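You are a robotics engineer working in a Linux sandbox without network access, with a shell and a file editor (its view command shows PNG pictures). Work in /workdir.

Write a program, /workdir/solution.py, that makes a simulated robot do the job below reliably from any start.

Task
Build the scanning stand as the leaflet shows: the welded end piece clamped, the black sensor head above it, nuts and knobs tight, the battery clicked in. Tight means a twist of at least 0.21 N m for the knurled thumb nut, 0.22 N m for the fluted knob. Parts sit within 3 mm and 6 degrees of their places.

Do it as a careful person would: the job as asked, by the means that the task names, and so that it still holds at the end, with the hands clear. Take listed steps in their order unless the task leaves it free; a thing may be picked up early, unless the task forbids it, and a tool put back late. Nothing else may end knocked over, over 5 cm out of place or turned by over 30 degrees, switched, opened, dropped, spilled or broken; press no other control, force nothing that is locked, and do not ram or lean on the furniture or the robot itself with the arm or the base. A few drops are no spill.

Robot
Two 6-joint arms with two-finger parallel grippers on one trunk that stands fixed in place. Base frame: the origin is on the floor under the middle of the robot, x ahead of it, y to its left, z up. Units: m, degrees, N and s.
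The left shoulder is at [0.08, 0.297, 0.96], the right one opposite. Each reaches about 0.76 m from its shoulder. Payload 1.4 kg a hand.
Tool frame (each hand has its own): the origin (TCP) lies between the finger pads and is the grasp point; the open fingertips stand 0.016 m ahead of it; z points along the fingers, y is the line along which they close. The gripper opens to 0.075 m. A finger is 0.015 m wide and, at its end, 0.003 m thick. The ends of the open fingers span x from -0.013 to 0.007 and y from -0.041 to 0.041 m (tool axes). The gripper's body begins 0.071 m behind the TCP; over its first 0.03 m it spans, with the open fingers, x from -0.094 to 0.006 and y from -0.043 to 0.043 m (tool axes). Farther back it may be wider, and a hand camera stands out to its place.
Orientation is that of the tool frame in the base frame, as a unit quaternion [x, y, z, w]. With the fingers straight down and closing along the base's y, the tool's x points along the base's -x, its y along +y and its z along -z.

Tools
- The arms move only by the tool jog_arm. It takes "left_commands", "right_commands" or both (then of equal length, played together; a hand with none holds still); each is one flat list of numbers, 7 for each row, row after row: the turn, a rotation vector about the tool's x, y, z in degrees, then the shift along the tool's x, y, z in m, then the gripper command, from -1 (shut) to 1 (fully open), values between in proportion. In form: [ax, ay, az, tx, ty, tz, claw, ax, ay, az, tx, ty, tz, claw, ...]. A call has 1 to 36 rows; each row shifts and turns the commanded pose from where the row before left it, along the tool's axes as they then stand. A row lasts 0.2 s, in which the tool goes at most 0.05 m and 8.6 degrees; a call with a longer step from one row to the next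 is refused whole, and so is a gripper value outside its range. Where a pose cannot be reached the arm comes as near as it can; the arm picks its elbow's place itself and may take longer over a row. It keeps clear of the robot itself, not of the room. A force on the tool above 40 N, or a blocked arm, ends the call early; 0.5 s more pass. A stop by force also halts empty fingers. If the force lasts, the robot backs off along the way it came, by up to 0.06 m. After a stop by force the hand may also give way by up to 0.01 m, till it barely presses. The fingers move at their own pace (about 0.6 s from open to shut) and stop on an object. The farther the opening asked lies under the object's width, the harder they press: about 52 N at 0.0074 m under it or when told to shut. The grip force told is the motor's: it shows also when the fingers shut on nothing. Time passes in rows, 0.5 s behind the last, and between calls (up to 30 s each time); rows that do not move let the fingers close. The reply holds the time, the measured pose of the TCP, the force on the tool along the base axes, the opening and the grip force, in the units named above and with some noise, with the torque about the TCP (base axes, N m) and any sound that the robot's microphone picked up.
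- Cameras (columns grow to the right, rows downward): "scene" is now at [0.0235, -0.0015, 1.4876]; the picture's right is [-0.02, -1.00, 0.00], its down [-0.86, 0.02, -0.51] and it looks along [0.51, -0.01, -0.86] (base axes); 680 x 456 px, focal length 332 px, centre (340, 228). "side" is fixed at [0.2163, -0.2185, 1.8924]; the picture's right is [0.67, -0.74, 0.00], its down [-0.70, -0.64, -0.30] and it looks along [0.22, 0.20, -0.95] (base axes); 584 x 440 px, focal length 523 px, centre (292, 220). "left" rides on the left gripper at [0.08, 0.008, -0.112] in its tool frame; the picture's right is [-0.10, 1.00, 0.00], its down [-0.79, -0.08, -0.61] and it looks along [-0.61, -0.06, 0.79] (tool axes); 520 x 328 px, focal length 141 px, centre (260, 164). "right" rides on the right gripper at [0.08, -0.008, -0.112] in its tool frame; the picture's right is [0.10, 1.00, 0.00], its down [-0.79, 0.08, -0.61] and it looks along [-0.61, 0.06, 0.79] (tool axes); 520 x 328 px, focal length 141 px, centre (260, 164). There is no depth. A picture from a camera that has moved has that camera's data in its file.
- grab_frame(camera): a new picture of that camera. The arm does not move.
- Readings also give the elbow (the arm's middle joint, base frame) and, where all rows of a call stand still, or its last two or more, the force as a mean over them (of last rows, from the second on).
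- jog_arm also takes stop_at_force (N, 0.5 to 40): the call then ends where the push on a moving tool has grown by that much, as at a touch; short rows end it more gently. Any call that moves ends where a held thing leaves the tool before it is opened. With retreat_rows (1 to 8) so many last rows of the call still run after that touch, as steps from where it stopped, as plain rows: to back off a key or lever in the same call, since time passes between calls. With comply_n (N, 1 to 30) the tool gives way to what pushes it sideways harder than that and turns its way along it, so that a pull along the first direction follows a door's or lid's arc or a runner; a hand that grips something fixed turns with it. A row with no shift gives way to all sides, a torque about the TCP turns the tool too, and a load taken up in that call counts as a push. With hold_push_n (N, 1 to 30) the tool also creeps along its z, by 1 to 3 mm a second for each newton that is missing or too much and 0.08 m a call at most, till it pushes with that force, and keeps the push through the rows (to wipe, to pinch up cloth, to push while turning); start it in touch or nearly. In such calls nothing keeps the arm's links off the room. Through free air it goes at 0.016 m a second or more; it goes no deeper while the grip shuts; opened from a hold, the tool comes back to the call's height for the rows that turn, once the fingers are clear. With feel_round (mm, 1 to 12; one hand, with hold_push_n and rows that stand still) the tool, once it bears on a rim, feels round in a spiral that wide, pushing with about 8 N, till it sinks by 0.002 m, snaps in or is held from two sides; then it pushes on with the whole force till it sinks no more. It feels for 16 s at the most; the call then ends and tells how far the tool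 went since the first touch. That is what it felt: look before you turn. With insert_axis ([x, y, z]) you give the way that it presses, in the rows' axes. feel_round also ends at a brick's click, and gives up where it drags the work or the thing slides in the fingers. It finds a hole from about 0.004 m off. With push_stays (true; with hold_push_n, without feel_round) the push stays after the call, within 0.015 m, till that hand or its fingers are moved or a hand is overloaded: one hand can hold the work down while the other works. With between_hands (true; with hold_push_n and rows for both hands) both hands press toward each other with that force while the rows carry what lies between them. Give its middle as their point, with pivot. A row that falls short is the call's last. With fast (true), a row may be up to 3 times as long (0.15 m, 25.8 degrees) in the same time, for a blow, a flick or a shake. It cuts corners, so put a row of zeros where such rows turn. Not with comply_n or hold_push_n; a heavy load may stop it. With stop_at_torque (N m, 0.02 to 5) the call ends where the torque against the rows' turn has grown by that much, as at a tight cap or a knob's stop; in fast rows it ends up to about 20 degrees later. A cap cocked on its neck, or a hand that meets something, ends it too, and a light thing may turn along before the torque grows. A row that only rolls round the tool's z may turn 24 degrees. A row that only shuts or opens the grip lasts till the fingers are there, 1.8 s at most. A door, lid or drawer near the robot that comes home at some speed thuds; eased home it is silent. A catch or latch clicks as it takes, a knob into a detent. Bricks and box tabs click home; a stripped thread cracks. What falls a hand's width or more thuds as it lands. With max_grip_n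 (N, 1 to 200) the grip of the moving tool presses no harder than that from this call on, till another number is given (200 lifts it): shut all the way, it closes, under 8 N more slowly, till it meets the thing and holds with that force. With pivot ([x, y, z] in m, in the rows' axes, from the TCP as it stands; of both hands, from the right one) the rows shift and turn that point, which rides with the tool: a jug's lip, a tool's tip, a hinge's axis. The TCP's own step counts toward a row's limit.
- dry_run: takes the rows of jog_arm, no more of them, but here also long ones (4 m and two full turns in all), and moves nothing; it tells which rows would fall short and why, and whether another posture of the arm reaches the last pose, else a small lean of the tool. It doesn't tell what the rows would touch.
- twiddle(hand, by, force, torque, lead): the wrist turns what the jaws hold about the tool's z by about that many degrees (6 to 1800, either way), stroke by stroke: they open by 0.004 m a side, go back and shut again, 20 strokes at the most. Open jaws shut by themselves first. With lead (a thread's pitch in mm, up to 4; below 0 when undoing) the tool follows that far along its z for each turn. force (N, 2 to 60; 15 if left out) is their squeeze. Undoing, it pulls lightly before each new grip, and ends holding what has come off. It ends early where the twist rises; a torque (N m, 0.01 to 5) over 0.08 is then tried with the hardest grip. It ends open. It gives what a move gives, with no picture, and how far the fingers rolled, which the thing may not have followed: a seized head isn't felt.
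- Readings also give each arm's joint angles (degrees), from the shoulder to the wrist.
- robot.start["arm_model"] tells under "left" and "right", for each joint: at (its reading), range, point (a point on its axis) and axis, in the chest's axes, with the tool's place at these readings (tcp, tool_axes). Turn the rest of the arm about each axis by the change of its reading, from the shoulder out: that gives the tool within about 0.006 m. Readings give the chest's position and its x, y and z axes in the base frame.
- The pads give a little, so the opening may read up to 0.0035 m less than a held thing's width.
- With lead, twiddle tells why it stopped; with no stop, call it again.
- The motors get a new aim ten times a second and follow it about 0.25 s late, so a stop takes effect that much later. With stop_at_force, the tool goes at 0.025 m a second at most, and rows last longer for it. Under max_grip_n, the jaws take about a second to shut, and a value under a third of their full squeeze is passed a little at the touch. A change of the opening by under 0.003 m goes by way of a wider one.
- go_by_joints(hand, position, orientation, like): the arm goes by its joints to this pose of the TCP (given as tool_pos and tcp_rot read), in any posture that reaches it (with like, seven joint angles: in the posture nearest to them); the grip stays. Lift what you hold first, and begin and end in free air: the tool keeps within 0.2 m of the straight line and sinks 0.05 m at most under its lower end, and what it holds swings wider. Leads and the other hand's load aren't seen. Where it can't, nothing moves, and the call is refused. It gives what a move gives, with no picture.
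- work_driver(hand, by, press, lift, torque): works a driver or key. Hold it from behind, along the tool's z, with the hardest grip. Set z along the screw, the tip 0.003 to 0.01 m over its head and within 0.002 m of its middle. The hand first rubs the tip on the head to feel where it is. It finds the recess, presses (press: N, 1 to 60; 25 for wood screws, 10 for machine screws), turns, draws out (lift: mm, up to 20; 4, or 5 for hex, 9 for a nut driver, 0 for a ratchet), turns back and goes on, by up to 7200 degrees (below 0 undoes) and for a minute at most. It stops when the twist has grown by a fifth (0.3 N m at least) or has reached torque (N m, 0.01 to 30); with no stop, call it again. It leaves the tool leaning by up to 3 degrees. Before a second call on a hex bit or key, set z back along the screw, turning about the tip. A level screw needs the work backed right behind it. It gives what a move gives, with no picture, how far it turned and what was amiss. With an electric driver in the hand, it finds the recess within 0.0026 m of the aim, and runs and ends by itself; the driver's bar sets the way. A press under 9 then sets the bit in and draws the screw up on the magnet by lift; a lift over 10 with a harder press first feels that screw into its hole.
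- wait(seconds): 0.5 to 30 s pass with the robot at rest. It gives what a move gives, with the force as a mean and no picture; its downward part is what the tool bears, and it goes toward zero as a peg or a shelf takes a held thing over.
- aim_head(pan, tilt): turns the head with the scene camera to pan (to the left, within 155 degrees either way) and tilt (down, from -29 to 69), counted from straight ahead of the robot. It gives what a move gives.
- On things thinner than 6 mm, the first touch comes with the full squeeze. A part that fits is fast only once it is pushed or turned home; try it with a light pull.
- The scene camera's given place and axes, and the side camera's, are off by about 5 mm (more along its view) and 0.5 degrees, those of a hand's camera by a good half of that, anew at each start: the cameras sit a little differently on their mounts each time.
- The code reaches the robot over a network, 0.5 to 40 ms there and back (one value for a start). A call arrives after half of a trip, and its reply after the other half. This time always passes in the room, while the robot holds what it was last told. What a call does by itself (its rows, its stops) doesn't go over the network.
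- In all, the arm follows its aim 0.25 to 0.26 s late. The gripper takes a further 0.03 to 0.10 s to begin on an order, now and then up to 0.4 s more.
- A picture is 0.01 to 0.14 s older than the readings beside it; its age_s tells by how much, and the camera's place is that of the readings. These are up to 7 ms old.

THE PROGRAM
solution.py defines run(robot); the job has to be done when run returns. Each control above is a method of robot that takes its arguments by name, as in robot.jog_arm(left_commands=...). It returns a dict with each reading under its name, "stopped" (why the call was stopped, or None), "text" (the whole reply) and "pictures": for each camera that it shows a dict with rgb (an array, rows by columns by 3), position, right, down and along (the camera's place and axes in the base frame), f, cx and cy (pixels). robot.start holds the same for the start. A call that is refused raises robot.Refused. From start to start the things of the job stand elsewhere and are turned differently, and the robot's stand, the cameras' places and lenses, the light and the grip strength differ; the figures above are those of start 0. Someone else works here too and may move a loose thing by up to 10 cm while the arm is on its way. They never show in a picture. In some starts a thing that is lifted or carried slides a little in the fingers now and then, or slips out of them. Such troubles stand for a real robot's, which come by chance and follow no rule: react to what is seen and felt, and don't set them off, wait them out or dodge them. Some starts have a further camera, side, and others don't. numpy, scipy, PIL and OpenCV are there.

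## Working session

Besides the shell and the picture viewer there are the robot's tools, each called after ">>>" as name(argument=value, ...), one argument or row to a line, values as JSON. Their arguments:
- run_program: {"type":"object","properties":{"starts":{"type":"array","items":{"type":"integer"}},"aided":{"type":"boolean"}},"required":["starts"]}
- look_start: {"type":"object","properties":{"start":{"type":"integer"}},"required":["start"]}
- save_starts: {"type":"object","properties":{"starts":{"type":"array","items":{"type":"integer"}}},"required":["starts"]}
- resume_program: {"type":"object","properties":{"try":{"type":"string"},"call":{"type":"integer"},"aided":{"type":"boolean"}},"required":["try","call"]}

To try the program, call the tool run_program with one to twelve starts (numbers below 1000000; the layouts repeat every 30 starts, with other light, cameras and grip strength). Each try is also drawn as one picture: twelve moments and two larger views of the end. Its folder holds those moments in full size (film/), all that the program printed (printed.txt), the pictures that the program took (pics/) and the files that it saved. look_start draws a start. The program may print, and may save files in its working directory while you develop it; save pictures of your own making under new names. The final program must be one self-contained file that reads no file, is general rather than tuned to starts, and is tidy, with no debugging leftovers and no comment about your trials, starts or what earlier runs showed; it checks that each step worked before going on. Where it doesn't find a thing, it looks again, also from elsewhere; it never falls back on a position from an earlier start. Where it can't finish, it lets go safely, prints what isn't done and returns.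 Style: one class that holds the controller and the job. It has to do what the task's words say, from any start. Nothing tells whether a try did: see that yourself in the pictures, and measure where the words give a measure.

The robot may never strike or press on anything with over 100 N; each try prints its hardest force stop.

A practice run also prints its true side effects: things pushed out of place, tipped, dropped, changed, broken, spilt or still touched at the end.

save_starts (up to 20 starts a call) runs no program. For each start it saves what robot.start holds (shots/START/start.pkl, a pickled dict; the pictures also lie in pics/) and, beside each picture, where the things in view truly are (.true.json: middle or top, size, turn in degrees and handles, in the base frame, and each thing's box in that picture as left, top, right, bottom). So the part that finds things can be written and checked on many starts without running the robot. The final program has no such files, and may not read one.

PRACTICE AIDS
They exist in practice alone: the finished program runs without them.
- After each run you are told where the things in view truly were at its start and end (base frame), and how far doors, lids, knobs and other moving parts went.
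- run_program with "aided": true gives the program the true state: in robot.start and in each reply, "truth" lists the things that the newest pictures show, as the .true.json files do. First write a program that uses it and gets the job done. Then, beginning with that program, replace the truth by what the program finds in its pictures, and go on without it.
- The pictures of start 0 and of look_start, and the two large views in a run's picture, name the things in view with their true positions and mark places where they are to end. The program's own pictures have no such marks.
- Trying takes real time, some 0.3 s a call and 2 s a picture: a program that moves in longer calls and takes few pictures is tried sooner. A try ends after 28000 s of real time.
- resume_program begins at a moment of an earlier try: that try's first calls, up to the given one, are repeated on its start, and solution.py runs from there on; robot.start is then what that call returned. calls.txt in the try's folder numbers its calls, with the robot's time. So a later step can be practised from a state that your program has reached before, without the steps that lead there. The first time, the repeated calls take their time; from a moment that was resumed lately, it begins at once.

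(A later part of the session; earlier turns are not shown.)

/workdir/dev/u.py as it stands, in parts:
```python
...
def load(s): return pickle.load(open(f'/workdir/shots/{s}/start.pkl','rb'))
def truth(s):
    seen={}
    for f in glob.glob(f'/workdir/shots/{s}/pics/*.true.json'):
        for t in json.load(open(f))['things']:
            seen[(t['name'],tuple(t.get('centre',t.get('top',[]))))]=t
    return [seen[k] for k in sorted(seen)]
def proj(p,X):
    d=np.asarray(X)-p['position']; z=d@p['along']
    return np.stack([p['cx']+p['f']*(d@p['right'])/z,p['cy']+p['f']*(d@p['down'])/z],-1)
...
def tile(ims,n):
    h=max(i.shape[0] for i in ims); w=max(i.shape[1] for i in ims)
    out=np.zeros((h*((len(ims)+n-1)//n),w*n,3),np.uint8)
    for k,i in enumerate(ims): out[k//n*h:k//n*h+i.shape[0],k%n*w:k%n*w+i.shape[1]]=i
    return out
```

```bash
cd /workdir/dev && cat > base0.py <<'EOF'
import pickle, time
import numpy as np, cv2
from scipy.spatial.transform import Rotation as Ro
np.set_printoptions(precision=4, suppress=True, linewidth=200)
R0 = np.diag([-1., 1, -1])
def rot(ax, deg): return Ro.from_euler(ax, deg, degrees=True).as_matrix()
def tool(yaw, tilt, roll=0): return rot('z', yaw) @ rot('y', -tilt) @ rot('z', roll) @ R0
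def ik(hand, p, R):
    s = 1 if hand == 'left' else -1
    w = p - 0.1663 * R[..., :, 2] - 0.044 * R[..., :, 0] - np.array([0.06, 0.3 * s, 0.96])
    a1 = np.arctan2(w[..., 1], w[..., 0])
    c, n = np.cos(a1), np.sin(a1)
    M = R * np.array([-1., 1, -1])
    r0 = c[..., None] * M[..., 0, :] + n[..., None] * M[..., 1, :]
    r1 = -n[..., None] * M[..., 0, :] + c[..., None] * M[..., 1, :]
    r2 = M[..., 2, :]
    pitch = np.arctan2(r0[..., 2], r2[..., 2]); a5 = -np.arcsin(np.clip(r1[..., 2], -1, 1)); a6 = np.arctan2(r1[..., 0], r1[..., 1])
    r = np.hypot(w[..., 0], w[..., 1]) - 0.02 + 0.074 * np.sin(pitch); h = w[..., 2] + 0.074 * np.cos(pitch)
    d = np.hypot(r, h); L1, L2 = 0.264, np.hypot(0.245, 0.06)
    bend = np.arccos(np.clip((d * d - L1 * L1 - L2 * L2) / (2 * L1 * L2), -1, 1))
    a2 = np.arctan2(r, h) - np.arctan2(L2 * np.sin(bend), L1 + L2 * np.cos(bend))
    a3 = bend - np.arctan2(0.245, 0.06)
    a4 = pitch - a2 - a3
    return np.degrees(np.stack([a1, a2, a3, a4, a5, a6], -1)), L1 + L2 - d
class X:
    def __init__(s, robot):
        s.r = robot; s.last = robot.start; s.log = []; s.grip = {'left': 1., 'right': 1.}
        s.cmd = {h: s.pose(h) for h in s.grip}
    def pose(s, h): return np.array(s.last[h + '_tool_pos']), Ro.from_quat(s.last[h + '_tcp_rot']).as_matrix()
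    def rows(s, h, p0, Ra, p1, Rb, v=0.03, w=7):
        rv = Ro.from_matrix(Ra.T @ Rb).as_rotvec(degrees=True)
        n = int(max(1, np.ceil(np.linalg.norm(p1 - p0) / v), np.ceil(np.linalg.norm(rv) / w)))
        out = []; R = Ra
        for i in range(n):
            out += [*(rv / n), *(R.T @ (p1 - p0) / n), s.grip[h]]
            R = R @ Ro.from_rotvec(rv / n, degrees=True).as_matrix()
        return [float(x) for x in out]
    def jog(s, h, rows, **k):
        t = time.time()
        s.last = s.r.jog_arm(**{h + '_commands': rows}, **k)
        if s.last['stopped']: print('STOP', s.last['stopped'])
        return s.last
    def move(s, h, p, R, v=0.03, **k):
        p = np.array(p, float)
        rows = s.rows(h, *s.pose(h), p, R, v)
        for i in range(0, len(rows), 252): s.jog(h, rows[i:i + 252], **k)
        q, Q = s.pose(h)
        print(h, 'to', p, 'err mm', (q - p) * 1000, 'deg', Ro.from_matrix(Q @ R.T).as_rotvec(degrees=True), 'F', s.last[h + '_wrist_force'], s.last[h + '_moment'])
    def snap(s, cam, tag=''):
        r = s.r.grab_frame(camera=cam)
        s.log.append(dict(tag=tag, cam=cam, pic=dict(r['pictures'][cam]), rd={k: v for k, v in s.last.items() if k != 'pictures'}, truth=r.get('truth'), text=r['text']))
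        return r
    def save(s): pickle.dump(s.log, open('log.pkl', 'wb'))
EOF
cat > e1.py <<'EOF'
def run(robot):
    x = X(robot)
    print([a for a in dir(robot) if not a.startswith('_')])
    print(robot.start.get('truth'))
    x.move('left', [0.25, 0.55, 1.03], tool(45, 10))
    print(x.last['text'], list(x.last.keys()), list(x.last['pictures'].keys()))
    for i in range(3):
        x.jog('left', [0, 0, 0, 0, 0, 0, 1.] * 2); print(x.last['t'], x.pose('left')[0], x.last['left_wrist_force'])
    for i in range(6):
        x.jog('left', [0, 0, 0, 0, 0.001, 0, 1.]); print(x.last['t'], x.pose('left')[0], x.last['left_wrist_force'])
    x.move('right', [0.25, -0.55, 1.03], tool(-45, 10))
    r = robot.aim_head(pan=0, tilt=55); print(r['text'], list(r['pictures']))
    r = x.snap('scene'); print(r['text'], r.get('truth'))
    x.snap('side')
    x.move('left', [0.45, 0.25, 1.03], tool(-10, 30))
    x.move('left', [0.66, 0.12, 1.0], tool(-10, 35)); x.snap('left')
    x.move('left', [0.70, 0.12, 0.88], tool(-10, 45)); x.snap('left')
    x.move('left', [0.68, 0.12, 0.80], tool(-10, 45)); x.snap('left')
    x.snap('scene'); x.snap('side')
    x.save()
EOF
cat base0.py e1.py > ../solution.py; python3 -c "
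from base0 import *
from u import *
d=load(0)
for h in('left','right'):
    print(ik(h,np.array(d[h+'_tool_pos']),Ro.from_quat(d[h+'_tcp_rot']).as_matrix()),d[h+'_joint angles'])
for p,R in [([0.25, 0.55, 1.03], tool(45, 10)),([0.66, 0.12, 1.0], tool(-10, 35)),([0.70, 0.12, 0.88], tool(-10, 45)),([0.68, 0.12, 0.80], tool(-10, 45))]: print(ik('left',np.array(p),R))
for s in range(30):
    o=[]
    for t in truth(s):
        c=t['centre']; r=min(np.hypot(c[0]-.06,c[1]-.3),np.hypot(c[0]-.06,c[1]+.3))
        if r>0.62: o.append((t['name'][:12],round(float(r),3)))
    print(s,o)
"
```

```text
(array([ -9.8495,   4.6549,   9.1761, -14.2989,   0.6616,   9.6176]), np.float64(0.136810745458608)) [9.9, 4.6, 0.0, 99.2, 75.7, 90.7, 9.7]
(array([ 42.0389,  12.3706,   0.1027, -13.3258,  -0.7656, -41.8041]), np.float64(0.11032225582764088)) [42.1, 12.4, 0.0, 90.0, 76.7, 90.8, 41.9]
(array([ 52.4244,  10.7874,  -9.6147, -11.0905,  -1.2857,  -7.3128]), np.float64(0.08477511062502407))
(array([-17.3982,  62.5719, -76.2392, -21.108 ,   4.2355,   6.0713]), np.float64(-0.05307291879592968))
(array([-16.5601,  76.5474, -76.2392, -45.12  ,   4.6336,   4.6489]), np.float64(-0.0047450593622090365))
(array([-17.1437,  67.016 , -39.0612, -72.7316,   5.0448,   5.0645]), np.float64(0.02691809304826942))
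0 [('knurled thum', 0.655), ('strap clamp', 0.719)]
1 []
2 [('knurled thum', 0.651)]
3 [('black sensor', 0.664)]
4 [('strap clamp', 0.634)]
5 [('knurled thum', 0.638), ('strap clamp', 0.623), ('welded end p', 0.651)]
6 [('reference ta', 0.629), ('rest button', 0.724), ('strap clamp', 0.654)]
7 [('strap clamp', 0.691)]
8 []
9 []
10 [('reference ta', 0.628)]
11 [('locating pin', 0.684), ('reference ta', 0.661)]
12 []
13 [('black sensor', 0.637), ('rest button', 0.641)]
14 [('rest button', 0.675)]
15 [('knurled thum', 0.731)]
16 [('black sensor', 0.739), ('reference ta', 0.621), ('rest button', 0.666)]
17 [('black sensor', 0.699)]
18 [('knurled thum', 0.683)]
19 [('knurled thum', 0.686)]
20 [('knurled thum', 0.641)]
21 [('knurled thum', 0.674), ('reference ta', 0.644), ('rest button', 0.659)]
22 [('knurled thum', 0.662)]
23 [('rest button', 0.63), ('rest button', 0.687)]
24 [('rest button', 0.706)]
25 [('rest button', 0.639)]
26 [('black sensor', 0.754), ('reference ta', 0.686), ('rest button', 0.662)]
27 [('knurled thum', 0.714), ('reference ta', 0.634), ('reference ta', 0.635)]
28 [('welded end p', 0.642)]
29 [('black sensor', 0.643), ('reference ta', 0.67)]
```

```bash
cd /workdir/dev && sed -i 's/\[0.66, 0.12, 1.0\], tool(-10, 35)/[0.66, 0.12, 0.97], tool(-10, 50)/; s/\[0.70, 0.12, 0.88\], tool(-10, 45)/[0.69, 0.12, 0.88], tool(-10, 47)/' e1.py && cat base0.py e1.py > ../solution.py
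```

```text
(no output)
```

>>> run_program(
  starts=[0],
  aided=true,
)

```text
start 0: the program ran to its end; ended at 23 s after 23 calls; force stops 0; side effects: none; picture: runs/004_start0/film.png
truly, at the start (base frame, m): rest button middle [0.553, 0.239, 0.754], turned 57.0 degrees; rest button middle [0.263, -0.014, 0.754], turned -134.0 degrees; rest button middle [0.499, 0.181, 0.754], turned -120.0 degrees; locating pin middle [0.342, 0.188, 0.761], turned -50.0 degrees; locating pin middle [0.634, 0.236, 0.761], turned -163.0 degrees; reference target middle [0.515, 0.303, 0.768], turned 177.0 degrees; reference target middle [0.308, 0.289, 0.768], turned -28.0 degrees; welded end piece middle [0.46, -0.42, 0.761], turned 52.0 degrees; strap clamp middle [0.463, 0.375, 0.754], turned -90.0 degrees; strap clamp middle [0.779, 0.312, 0.746], turned 55.0 degrees; square post middle [0.595, 0.35, 0.83], turned -90.0 degrees; square post middle [0.595, 0.286, 0.83], turned -90.0 degrees; sensor bridge middle [0.326, 0.0, 0.762], turned -90.0 degrees; black sensor head middle [0.333, -0.239, 0.78], turned 9.0 degrees; knurled thumb nut middle [0.321, 0.444, 0.748], turned 137.0 degrees; knurled thumb nut middle [0.701, 0.436, 0.748], turned -40.0 degrees
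truly, at the end (base frame, m): rest button middle [0.553, 0.239, 0.754], turned 57.0 degrees; rest button middle [0.263, -0.014, 0.754], turned -134.0 degrees; rest button middle [0.499, 0.181, 0.754], turned -120.0 degrees; locating pin middle [0.342, 0.188, 0.761], turned -50.0 degrees; locating pin middle [0.634, 0.236, 0.761], turned -163.0 degrees; reference target middle [0.308, 0.289, 0.768], turned -28.0 degrees; welded end piece middle [0.46, -0.42, 0.761], turned 52.0 degrees; strap clamp middle [0.779, 0.312, 0.746], turned 55.0 degrees; square post middle [0.595, 0.35, 0.83], turned -90.0 degrees; square post middle [0.595, 0.286, 0.83], turned -90.0 degrees; sensor bridge middle [0.326, 0.0, 0.762], turned -90.0 degrees; black sensor head middle [0.333, -0.239, 0.78], turned 9.0 degrees; knurled thumb nut middle [0.701, 0.436, 0.748], turned -40.0 degrees; fluted knob middle [0.566, -0.292, 0.751], turned -128.0 degrees; fluted knob middle [0.704, -0.401, 0.751], turned -27.0 degrees; sensor battery middle [0.682, -0.297, 0.754], turned 104.0 degrees
 {'name': 'rest button', 'centre': [0.499, 0.181, 0.754], 'size': [0.02, 0.02, 0.028], 'yaw': -120.0, 'tilt': 0, 'foot_top_z': [0.74, 0.768]}, {'name': 'locating pin', 'centre': [0.342, 0.188, 0.761], 'size': [0.016, 0.016, 0.041], 'yaw': -50.0, 'tilt': 0, 'foot_top_z': [0.74, 0.781]}, {'name': 'locating pin', 'centre': [0.634, 0.236, 0.761], 'size': [0.016, 0.016, 0.041], 'yaw': -163.0, 'tilt': 0, 'foot_top_z': [0.74, 0.781]}, {'name': 'reference target', 'centre': [0.515, 0.303, 0.768], 'size': [0.024, 0.024, 0.056], 'yaw': 177.0, 'tilt': 0, 'foot_top_z': [0.74, 0.796]}, {'name': 'reference target', 'centre': [0.308, 0.289, 0.768], 'size': [0.024, 0.024, 0.056], 'yaw': -28.0, 'tilt': 0, 'foot_top_z': [0.74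, 0.796]}, {'name': 'welded end piece', 'centre': [0.46, -0.42, 0.761], 'size': [0.13, 0.08, 0.043], 'yaw': 52.0, 'tilt': 0, 'foot_top_z': [0.74, 0.783]}, {'name': 'strap clamp', 'centre': [0.463, 0.375, 0.754], 'size': [0.054, 0.022, 0.027], 'yaw': -90.0, 'tilt': 0, 'foot_top_z': [0.74, 0.767]}, {'name': 'strap clamp', 'centre': [0.779, 0.312, 0.746], 'size': [0.054, 0.022, 0.027], 'yaw': 55.0, 'tilt': 21, 'foot_top_z': [0.724, 0.769]}, {'name': 'square post', 'centre': [0.595, 0.35, 0.83], 'size': [0.018, 0.018, 0.173], 'yaw': -90.0, 'tilt': 0, 'foot_top_z': [0.744, 0.917]}, {'name': 'square post', 'centre': [0.595, 0.286, 0.83], 'size': [0.018, 0.018, 0.173], 'yaw': -90.0, 'tilt': 0, 'foot_top_z': [0.744, 0.917]}, {'name': 'sensor bridge', 'centre': [0.326, 0.0, 0.762], 'size': [0.324, 0.056, 0.016], 'yaw': -90.0, 'tilt': 0, 'foot_top_z': [0.754, 0.77]}, {'name': 'black sensor head', 'centre': [0.333, -0.239, 0.78], 'size': [0.08, 0.05, 0.081], 'yaw': 9.0, 'tilt': 0, 'foot_top_z': [0.74, 0.821]}, {'name': 'knurled thumb nut', 'centre': [0.321, 0.444, 0.748], 'size': [0.028, 0.027, 0.016], 'yaw': 137.0, 'tilt': 0, 'foot_top_z': [0.74, 0.756]}, {'name': 'knurled thumb nut', 'centre': [0.701, 0.436, 0.748], 'size': [0.028, 0.027, 0.016], 'yaw': -40.0, 'tilt': 0, 'foot_top_z': [0.74, 0.756]}]
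left to [0.45 0.25 1.03] err mm [-7.8 -4.3  6.5] deg [-1.6458  0.9554  0.0341] F [-4.6, 0.6, -2.3] [-0.03, 0.09, -0.06]
left to [0.66 0.12 0.97] err mm [3.3 1.  9. ] deg [ 0.5929 -0.968  -0.9524] F [3.2, 1.1, 1.7] [0.01, 0.12, -0.12]
left to [0.69 0.12 0.88] err mm [ 0.4 -1.7 -2.9] deg [ 0.4232 -0.2497  0.0603] F [-7.7, 1.3, 0.8] [0.02, -0.01, 0.08]
left to [0.68 0.12 0.8 ] err mm [ 4.9 -0.8  9. ] deg [ 0.1102 -0.8333  0.2673] F [-1.0, -1.2, 2.1] [0.08, 0.12, 0.01]
```

```bash
cd /workdir/runs/004_start0 && ls . pics && cut -c1-330 printed.txt | grep -v "^\[{" | head -75; cat calls.txt | cut -c1-200 | head -5
```

```text
.:
calls.txt
film
film.png
log.pkl
pics
printed.txt
solution.py

pics:
000_left.json
000_left.png
000_right.json
000_right.png
000_scene.json
000_scene.png
000_side.json
000_side.png
015_scene.json
015_scene.png
016_side.json
016_side.png
020_left.json
020_left.png
022_left.json
022_left.png
024_left.json
024_left.png
025_scene.json
025_scene.png
026_side.json
026_side.png
['Refused', 'start']
left to [0.25 0.55 1.03] err mm [-1.4  2.2 -0.4] deg [ 0.9473 -0.0522  0.3038] F [-3.8, -6.1, -4.4] [0.12, -0.01, 0.04]
t: 2.8
left_tool_pos: [0.2486, 0.5522, 1.0296]
left_tcp_rot: [-0.383, 0.919, 0.041, 0.084]
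left_wrist_force: [-3.8, -6.1, -4.4]
left_moment: [0.12, -0.01, 0.04]
left_finger_gap: 0.075
left_gripper_force: 0.1
left_joint angles: [-52.6, 10.3, 0.0, 81.1, 78.0, 89.3, -7.2]
left_elbow: [0.1011, 0.3531, 1.2199]
right_tool_pos: [0.2644, -0.0793, 0.9824]
right_tcp_rot: [-0.002, 1.0, 0.0, 0.011]
right_wrist_force: [0.8, -0.1, -0.2]
right_moment: [0.02, -0.01, 0.01]
right_finger_gap: 0.075
right_gripper_force: 0.0
right_joint angles: [42.0, 12.4, 0.0, 90.0, 76.7, 90.8, 41.9]
right_elbow: [0.1171, -0.2489, 1.2181]
left joints allow a turn about the tool's z of: [110.0, -130.0]
chest position: [-0.0001, -0.0, 0.96]
chest axes: [[1.0, 0.0, 0.0], [0.0, 1.0, 0.0], [0.0, 0.0, 1.0]]
head pan, tilt: [-1.2, 59.1] ['stopped', 'text', 't', 'left_tool_pos', 'left_tcp_rot', 'left_wrist_force', 'left_moment', 'left_finger_gap', 'left_gripper_force', 'left_joint angles', 'left_elbow', 'right_tool_pos', 'right_tcp_rot', 'right_wrist_force', 'right_moment', 'right_finger_gap', 'right_gripper_force', 'right_joint angl
3.7 [0.2485 0.5524 1.0297] [-1.4, -3.3, -3.1]
4.7 [0.2486 0.5524 1.0298] [-1.9, -4.0, -3.4]
5.6 [0.2486 0.5525 1.0298] [-1.7, -2.9, -1.7]
6.3 [0.2484 0.5523 1.0299] [-1.0, -3.2, -3.0]
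7.0 [0.2474 0.5532 1.0302] [-1.7, -2.6, -1.6]
7.8 [0.2474 0.5532 1.0302] [-1.1, -3.0, -2.5]
8.5 [0.2469 0.5535 1.0303] [-1.4, -1.8, -1.8]
9.2 [0.2461 0.5544 1.0299] [-1.5, -2.2, -2.1]
10.0 [0.2451 0.5553 1.0302] [-1.7, -2.5, -2.6]
right to [ 0.25 -0.55  1.03] err mm [0.1 0.1 0.2] deg [-0.7451  0.1112 -0.4076] F [-2.5, 6.0, -4.7] [-0.11, 0.03, -0.09]
t: 14.8
left_tool_pos: [0.2451, 0.5555, 1.0303]
left_tcp_rot: [-0.384, 0.919, 0.042, 0.083]
left_wrist_force: [-1.8, -2.5, -1.7]
left_moment: [0.08, 0.01, 0.06]
left_finger_gap: 0.075
left_gripper_force: 0.1
left_joint angles: [-53.4, 10.3, 0.0, 80.9, 78.1, 89.3, -8.0]
left_elbow: [0.1, 0.3541, 1.2199]
right_tool_pos: [0.2501, -0.5501, 1.0303]
right_tcp_rot: [0.385, 0.918, -0.04, 0.082]
right_wrist_force: [-2.0, 3.8, -2.1]
right_moment: [-0.07, 0.0, -0.05]
right_finger_gap: 0.075
right_gripper_force: 0.0
right_joint angles: [-52.2, 10.3, 0.0, 80.9, 78.3, 89.4, -6.7]
right_elbow: [0.1011, -0.3529, 1.22]
chest position: [-0.0001, -0.0, 0.96]
chest axes: [[1.0, 0.0, 0.0], [0.0, 1.0, 0.0], [0.0, 0.0, 1.0]]
head pan, tilt: [0.0, 54.9] []
taken [{'name': 'rest button', 'centre': [0.553, 0.239, 0.754], 'size': [0.02, 0.02, 0.028], 'yaw': 57.0, 'tilt': 0, 'foot_top_z': [0.74, 0.768]}, {'name': 'rest button', 'centre': [0.263, -0.014, 0.754], 'size': [0.02, 0.02, 0.028], 'yaw': -134.0, 'tilt': 0, 'foot_top_z': [0.74, 0.768]}, {'name': 'rest button', 'centre': [0.499
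left to [0.45 0.25 1.03] err mm [-7.8 -4.3  6.5] deg [-1.6458  0.9554  0.0341] F [-4.6, 0.6, -2.3] [-0.03, 0.09, -0.06]
left to [0.66 0.12 0.97] err mm [3.3 1.  9. ] deg [ 0.5929 -0.968  -0.9524] F [3.2, 1.1, 1.7] [0.01, 0.12, -0.12]
left to [0.69 0.12 0.88] err mm [ 0.4 -1.7 -2.9] deg [ 0.4232 -0.2497  0.0603] F [-7.7, 1.3, 0.8] [0.02, -0.01, 0.08]
left to [0.68 0.12 0.8 ] err mm [ 4.9 -0.8  9. ] deg [ 0.1102 -0.8333  0.2673] F [-1.0, -1.2, 2.1] [0.08, 0.12, 0.01]
1 2.8 s jog_arm
2 3.7 s jog_arm
3 4.7 s jog_arm
4 5.6 s jog_arm
5 6.3 s jog_arm
```

View /workdir/runs/004_start0/film.png

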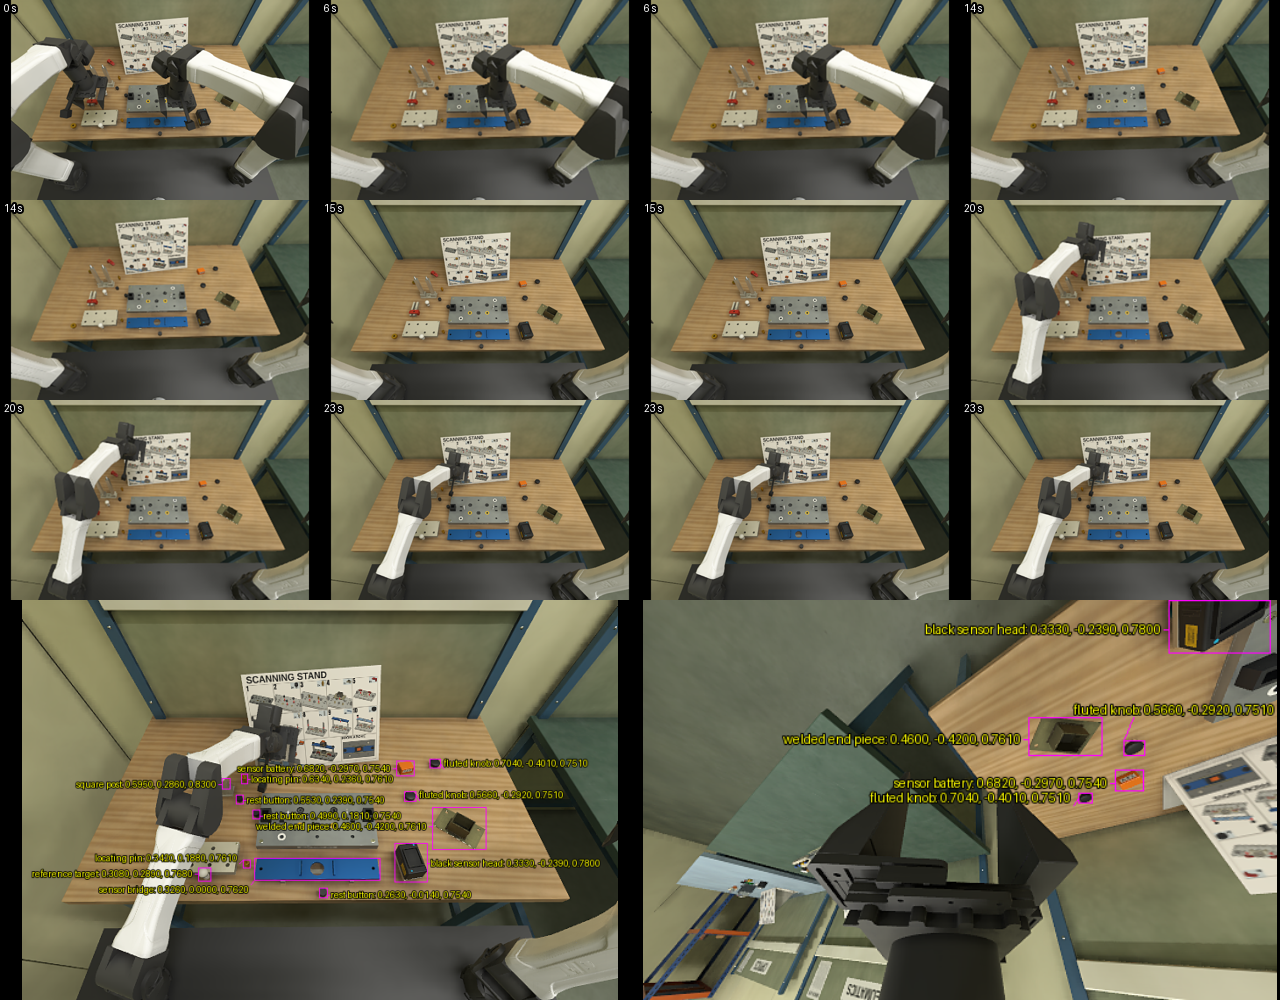

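```bash
cd /workdir/dev && python3 -c "
from u import *
L=pickle.load(open('../runs/004_start0/log.pkl','rb'))
save('a',tile([np.rot90(l['pic']['rgb'],2)[100:] for l in L if l['cam']=='left'],1),2.5)
"
```

```text
(no output)
```

View /workdir/v/a.png

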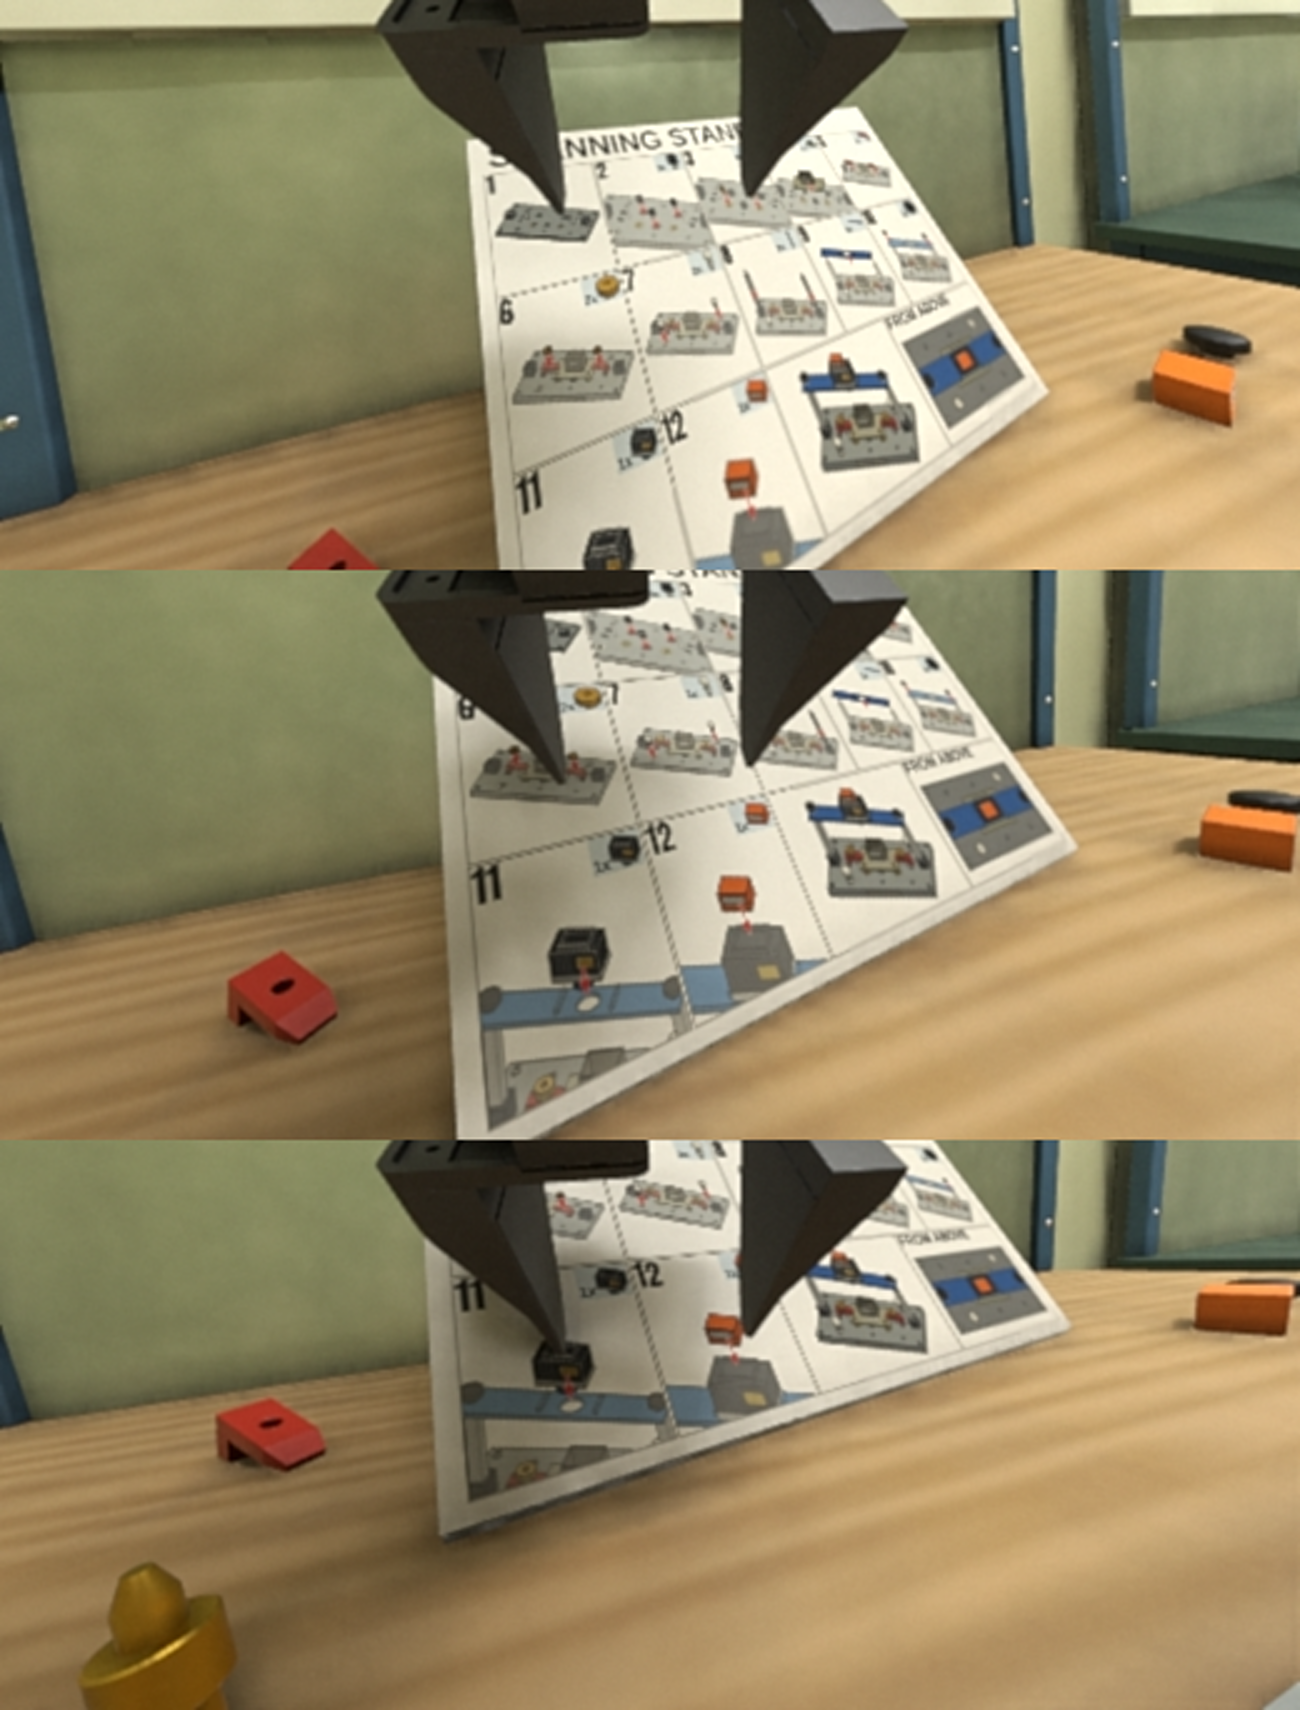

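```bash
cd /workdir/dev && cat >> base0.py <<'EOF'
LO = np.array([-140, -85, -68, -175, -85, -115.]); HI = np.array([140, 115, 82, -5, 85, 115.])
def camT(h):
    s = 1 if h == 'left' else -1
    c = np.array([0.08, 0.008 * s, -0.112]); r = np.array([-0.10 * s, 1, 0]); a = np.array([-0.61, -0.061 * s, 0.79])
    r /= np.linalg.norm(r); a /= np.linalg.norm(a)
    return c, np.stack([r, np.cross(a, r), a], 1)
def gpts(h):
    c, _ = camT(h); P = []
    for y in (-0.04, 0.04):
        for t in np.linspace(0, 1, 5):
            P += [[-0.003 + 0.005 * t, y * (1 + .3 * t), 0.014 - 0.085 * t, 0.008 + .006 * t], [-0.01 - 0.02 * t, y * (1 + .3 * t), 0.014 - 0.085 * t, 0.008 + .006 * t]]
    for x in (-0.08, -0.044, -0.008):
        for y in (-0.035, 0, 0.035): P.append([x, y, -0.086, 0.02])
    for z in (-0.12, -0.16, -0.2, -0.24): P.append([-0.044, 0, z, 0.05])
    P.append([*c, 0.026]); P.append([0.04, 0.005, -0.115, 0.015]); P.append([0.01, 0.005, -0.115, 0.015])
    return np.array(P)
def clearance(h, p, R, boxes):
    G = gpts(h); W = p[:, None] + np.einsum('nij,kj->nki', R, G[:, :3])
    d = (W[..., 2] - 0.74 - G[:, 3]).min(1)
    for c, sz, yaw in boxes:
        L = np.abs((W - c) @ rot('z', yaw)) - np.array(sz) / 2
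        d = np.minimum(d, (np.linalg.norm(np.maximum(L, 0), axis=-1) - G[:, 3]).min(1))
    return d
def view(h, target, boxes, az=None, el=None, dist=0.06, n=60000, margin=0.018, seed=0):
    g = np.random.default_rng(seed); target = np.array(target, float)
    s = 1 if h == 'left' else -1
    base = np.degrees(np.arctan2(target[1] - .3 * s, target[0] - .06))
    R = (Ro.from_euler('z', base + g.uniform(-60, 60, n), degrees=True) * Ro.from_euler('y', -g.uniform(0, 85, n), degrees=True) * Ro.from_euler('z', g.uniform(-130, 130, n), degrees=True)).as_matrix() @ R0
    c, C = camT(h)
    u = np.stack([g.uniform(-1.1, 1.1, n), g.uniform(-0.75, -0.25, n), np.ones(n)], 1); off = np.linalg.norm(u, axis=1); u /= off[:, None]
    d = dist * g.uniform(1, 2.5, n)
    dirn = np.einsum('nij,nj->ni', R, u @ C.T)
    p = target - dirn * d[:, None] - R @ c
    q, sl = ik(h, p, R)
    ok = (sl > 0.003) & (q > LO).all(1) & (q < HI).all(1)
    cost = d / dist + 0.5 * off
    if el is not None: cost += np.abs(np.degrees(np.arcsin(-dirn[:, 2])) - el) / 25
    if az is not None: cost += np.abs((np.degrees(np.arctan2(dirn[:, 1], dirn[:, 0])) - az + 180) % 360 - 180) / 40
    i = np.where(ok)[0]; i = i[np.argsort(cost[i])][:8000]
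    i = i[clearance(h, p[i], R[i], boxes) > margin]
    return (p[i[0]], R[i[0]]) if len(i) else None
def safe_go(x, h, p, R, top=0.97):
    s = 1 if h == 'left' else -1
    def above(p, R):
        a = p.copy(); a[2] = max(p[2], top) + 0.03; b = np.array([0.06, .3 * s, a[2]])
        while ik(h, a, R)[1] < 0.004: a += (b - a) / np.linalg.norm(b - a) * 0.005
        return a
    q, Q = x.pose(h)
    x.move(h, above(q, Q), Q); x.move(h, above(p, R), R); x.move(h, p, R)
EOF
cat > e2.py <<'EOF'
def run(robot):
    x = X(robot)
    B = [(np.array(t['centre']), t['size'], t['yaw']) for t in robot.start['truth']]
    B += [(np.array([.485, 0, .755]), [.18, .34, .03], 0), (np.array([.485, .15, .77]), [.04, .04, .04], 0), (np.array([.485, -.15, .77]), [.04, .04, .04], 0),
          (np.array([.485, .08, .78]), [.01, .01, .07], 0), (np.array([.485, -.08, .78]), [.01, .01, .07], 0), (np.array([.36, .3, .75]), [.09, .19, .02], 0),
          (np.array([.566, -.292, .751]), [.035, .035, .022], 0), (np.array([.704, -.401, .751]), [.035, .035, .022], 0), (np.array([.682, -.297, .754]), [.045, .045, .03], 0)]
    for k in range(6): B.append((np.array([.735 + .025 * k + .1, 0.01, .76 + .045 * k]), [.2, .43, .045], 7))
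    x.move('left', [0.25, 0.55, 1.03], tool(45, 10))
    for p, R in [([0.33, -0.05, 1.1], tool(40, 60, 0)), ([0.33, 0.0, 1.15], tool(60, 90, 0)), ([0.33, 0.0, 1.15], tool(60, 90, -60)), ([0.33, 0.0, 1.15], tool(60, 90, 40)), ([0.33, 0.0, 1.15], tool(60, 90, 110))]:
        x.move('right', p, R); x.snap('scene', 'grip')
    x.move('right', [0.33, -0.05, 1.1], tool(40, 60, 0))
    for g in (1, 0, -0.5, -1):
        x.grip['right'] = g; x.jog('right', [0, 0, 0, 0, 0, 0, g] * 2); x.snap('right', 'fing'); print(x.last['right_finger_gap'], x.last['right_gripper_force'])
    x.grip['right'] = 1
    for h, L in [('right', [('piece', [.46, -.42, .755], -20, 50, .1), ('piece', [.46, -.42, .755], 40, 15, .1), ('knob', [.566, -.292, .751], None, 15, .05), ('knob', [.566, -.292, .751], None, 60, .05),
            ('bat', [.682, -.297, .754], None, 20, .05), ('bat', [.682, -.297, .754], 60, 40, .05), ('head', [.333, -.239, .79], 60, 65, .08), ('head', [.333, -.239, .78], 60, 10, .09), ('head', [.333, -.239, .78], -80, 30, .09),
            ('sock', [.485, -.15, .77], None, 60, .06), ('stud', [.485, -.09, .77], 0, 30, .06), ('plate', [.485, 0, .755], 20, 80, .14), ('leaf', [.77, -.13, .79], 7, 30, .08), ('leaf', [.76, -.02, .79], 7, 30, .08), ('leaf', [.85, -.12, .94], 7, 30, .08), ('leaf', [.81, -.12, .87], 7, 30, .08)]),
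        ('left', [('button', [.553, .239, .754], None, 15, .04), ('target', [.515, .303, .768], None, 15, .05), ('pin', [.342, .188, .761], None, 15, .05), ('nut', [.321, .444, .748], None, 15, .04), ('nut', [.321, .444, .748], None, 60, .04),
            ('clamp', [.463, .375, .754], 0, 15, .05), ('clamp', [.463, .375, .754], 0, 70, .05), ('post', [.595, .286, .89], 0, 15, .06), ('post', [.595, .286, .77], 0, 35, .08), ('bridge', [.326, 0, .76], -40, 40, .07), ('plate', [.485, 0.05, .755], None, 80, .08), ('leaf', [.83, .1, .94], 7, 30, .08), ('leaf', [.79, .1, .87], 7, 30, .08)])]:
        for tag, t, az, el, d in L:
            v = view(h, t, B, az, el, d)
            if v is None: print('none', tag); continue
            safe_go(x, h, *v); x.snap(h, tag)
        s = 1 if h == 'left' else -1
        safe_go(x, h, np.array([0.25, 0.55 * s, 1.03]), tool(45 * s, 10))
    x.save(); print('\n' * 30 + '.' * 2500)
EOF
sed -i "s/; print('\\\\n' \* 30 + '.' \* 2500)//" e2.py
cat > hush.py <<'EOF'
import builtins
_f = open('out.txt', 'w')
def print(*a): builtins.print(*a, file=_f, flush=True)
EOF
cat hush.py base0.py e2.py > ../solution.py; tail -2 e2.py
```

```text
        safe_go(x, h, np.array([0.25, 0.55 * s, 1.03]), tool(45 * s, 10))
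    x.save()
```

>>> run_program(
  starts=[0],
  aided=true,
)

```text
start 0: the program ran to its end; ended at 225 s after 130 calls; force stops 0; side effects: none; picture: runs/005_start0/film.png
truly, at the start (base frame, m): rest button middle [0.553, 0.239, 0.754], turned 57.0 degrees; rest button middle [0.263, -0.014, 0.754], turned -134.0 degrees; rest button middle [0.499, 0.181, 0.754], turned -120.0 degrees; locating pin middle [0.342, 0.188, 0.761], turned -50.0 degrees; locating pin middle [0.634, 0.236, 0.761], turned -163.0 degrees; reference target middle [0.515, 0.303, 0.768], turned 177.0 degrees; reference target middle [0.308, 0.289, 0.768], turned -28.0 degrees; welded end piece middle [0.46, -0.42, 0.761], turned 52.0 degrees; strap clamp middle [0.463, 0.375, 0.754], turned -90.0 degrees; strap clamp middle [0.779, 0.312, 0.746], turned 55.0 degrees; square post middle [0.595, 0.35, 0.83], turned -90.0 degrees; square post middle [0.595, 0.286, 0.83], turned -90.0 degrees; sensor bridge middle [0.326, 0.0, 0.762], turned -90.0 degrees; black sensor head middle [0.333, -0.239, 0.78], turned 9.0 degrees; knurled thumb nut middle [0.321, 0.444, 0.748], turned 137.0 degrees; knurled thumb nut middle [0.701, 0.436, 0.748], turned -40.0 degrees
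truly, at the end (base frame, m): rest button middle [0.553, 0.239, 0.754], turned 57.0 degrees; rest button middle [0.263, -0.014, 0.754], turned -134.0 degrees; rest button middle [0.499, 0.181, 0.754], turned -120.0 degrees; locating pin middle [0.342, 0.188, 0.761], turned -50.0 degrees; locating pin middle [0.634, 0.236, 0.761], turned -163.0 degrees; reference target middle [0.515, 0.303, 0.768], turned 177.0 degrees; reference target middle [0.308, 0.289, 0.768], turned -28.0 degrees; welded end piece middle [0.46, -0.42, 0.761], turned 52.0 degrees; strap clamp middle [0.463, 0.375, 0.754], turned -90.0 degrees; strap clamp middle [0.779, 0.312, 0.746], turned 55.0 degrees; square post middle [0.595, 0.35, 0.83], turned -90.0 degrees; square post middle [0.595, 0.286, 0.83], turned -90.0 degrees; sensor bridge middle [0.326, 0.0, 0.762], turned -90.0 degrees; black sensor head middle [0.333, -0.239, 0.78], turned 9.0 degrees; knurled thumb nut middle [0.321, 0.444, 0.748], turned 137.0 degrees; knurled thumb nut middle [0.701, 0.436, 0.748], turned -40.0 degrees
```

```bash
cd /workdir/dev && grep -v " to " ../runs/005_start0/out.txt | cut -c1-300; cat >> u.py <<'EOF'
def look(p,target,half,n=400):
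    """virtual upright view toward target; half = half width in m at the target's distance"""
    a=np.array(target,float)-p['position']; d=np.linalg.norm(a); a/=d
    r=np.cross(a,[0,0,1.]); r/=np.linalg.norm(r); dn=np.cross(a,r)
    t=(np.arange(n)+.5-n/2)/(n/2)*half
    X=np.array(target)+t[None,:,None]*r+t[:,None,None]*dn
    uv=proj(p,X).astype(np.float32)-0.5
    return cv2.remap(p['rgb'],uv[...,0],uv[...,1],cv2.INTER_CUBIC)
EOF
python3 -c "
from u import *
L=pickle.load(open('../runs/005_start0/log.pkl','rb'))
print([(i,l['tag']) for i,l in enumerate(L)])
seen={}
for l in L:
    for t in l['truth'] or []: seen[t['name']]=t
for k in('fluted knob','sensor battery'): print(seen[k])
print(seen.keys())
save('a',tile([look(l['pic'],np.array(l['rd']['right_tool_pos'])+[-.03,-.06,0],0.17,480) for l in L if l['tag']=='grip'],3))
T={'piece':([.46,-.42,.755],.09),'knob':([.566,-.292,.751],.04),'bat':([.682,-.297,.754],.05),'head':([.333,-.239,.78],.08),'sock':([.485,-.15,.77],.06),'stud':([.485,-.09,.77],.06),'button':([.553,.239,.754],.04),'target':([.515,.303,.768],.05),'pin':([.342,.188,.761],.05),'nut':([.321,.444,.748],.04),'clamp':([.463,.375,.754],.06),'post':([.595,.286,.83],.12),'bridge':([.326,0,.76],.08)}
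ims=[]
for i,l in enumerate(L):
    if l['tag'] in T:
        im=look(l['pic'],*T[l['tag']],380).copy(); cv2.putText(im,str(i),(5,20),0,.7,(255,0,255),2); ims.append(im)
save('b',tile(ims,4))
"
```

```text
0.075 0.0
0.0381 0.0
0.0189 0.0
0.0 40.5
none button
none nut
none nut
[(0, 'grip'), (1, 'grip'), (2, 'grip'), (3, 'grip'), (4, 'grip'), (5, 'fing'), (6, 'fing'), (7, 'fing'), (8, 'fing'), (9, 'piece'), (10, 'piece'), (11, 'knob'), (12, 'knob'), (13, 'bat'), (14, 'bat'), (15, 'head'), (16, 'head'), (17, 'head'), (18, 'sock'), (19, 'stud'), (20, 'plate'), (21, 'leaf'), (22, 'leaf'), (23, 'leaf'), (24, 'leaf'), (25, 'target'), (26, 'pin'), (27, 'clamp'), (28, 'clamp'), (29, 'post'), (30, 'post'), (31, 'bridge'), (32, 'plate'), (33, 'leaf'), (34, 'leaf')]Traceback (most recent call last):
  File "<string>", line 8, in <module>
    for k in('fluted knob','sensor battery'): print(seen[k])
                                                    ~~~~^^^
KeyError: 'fluted knob'
```

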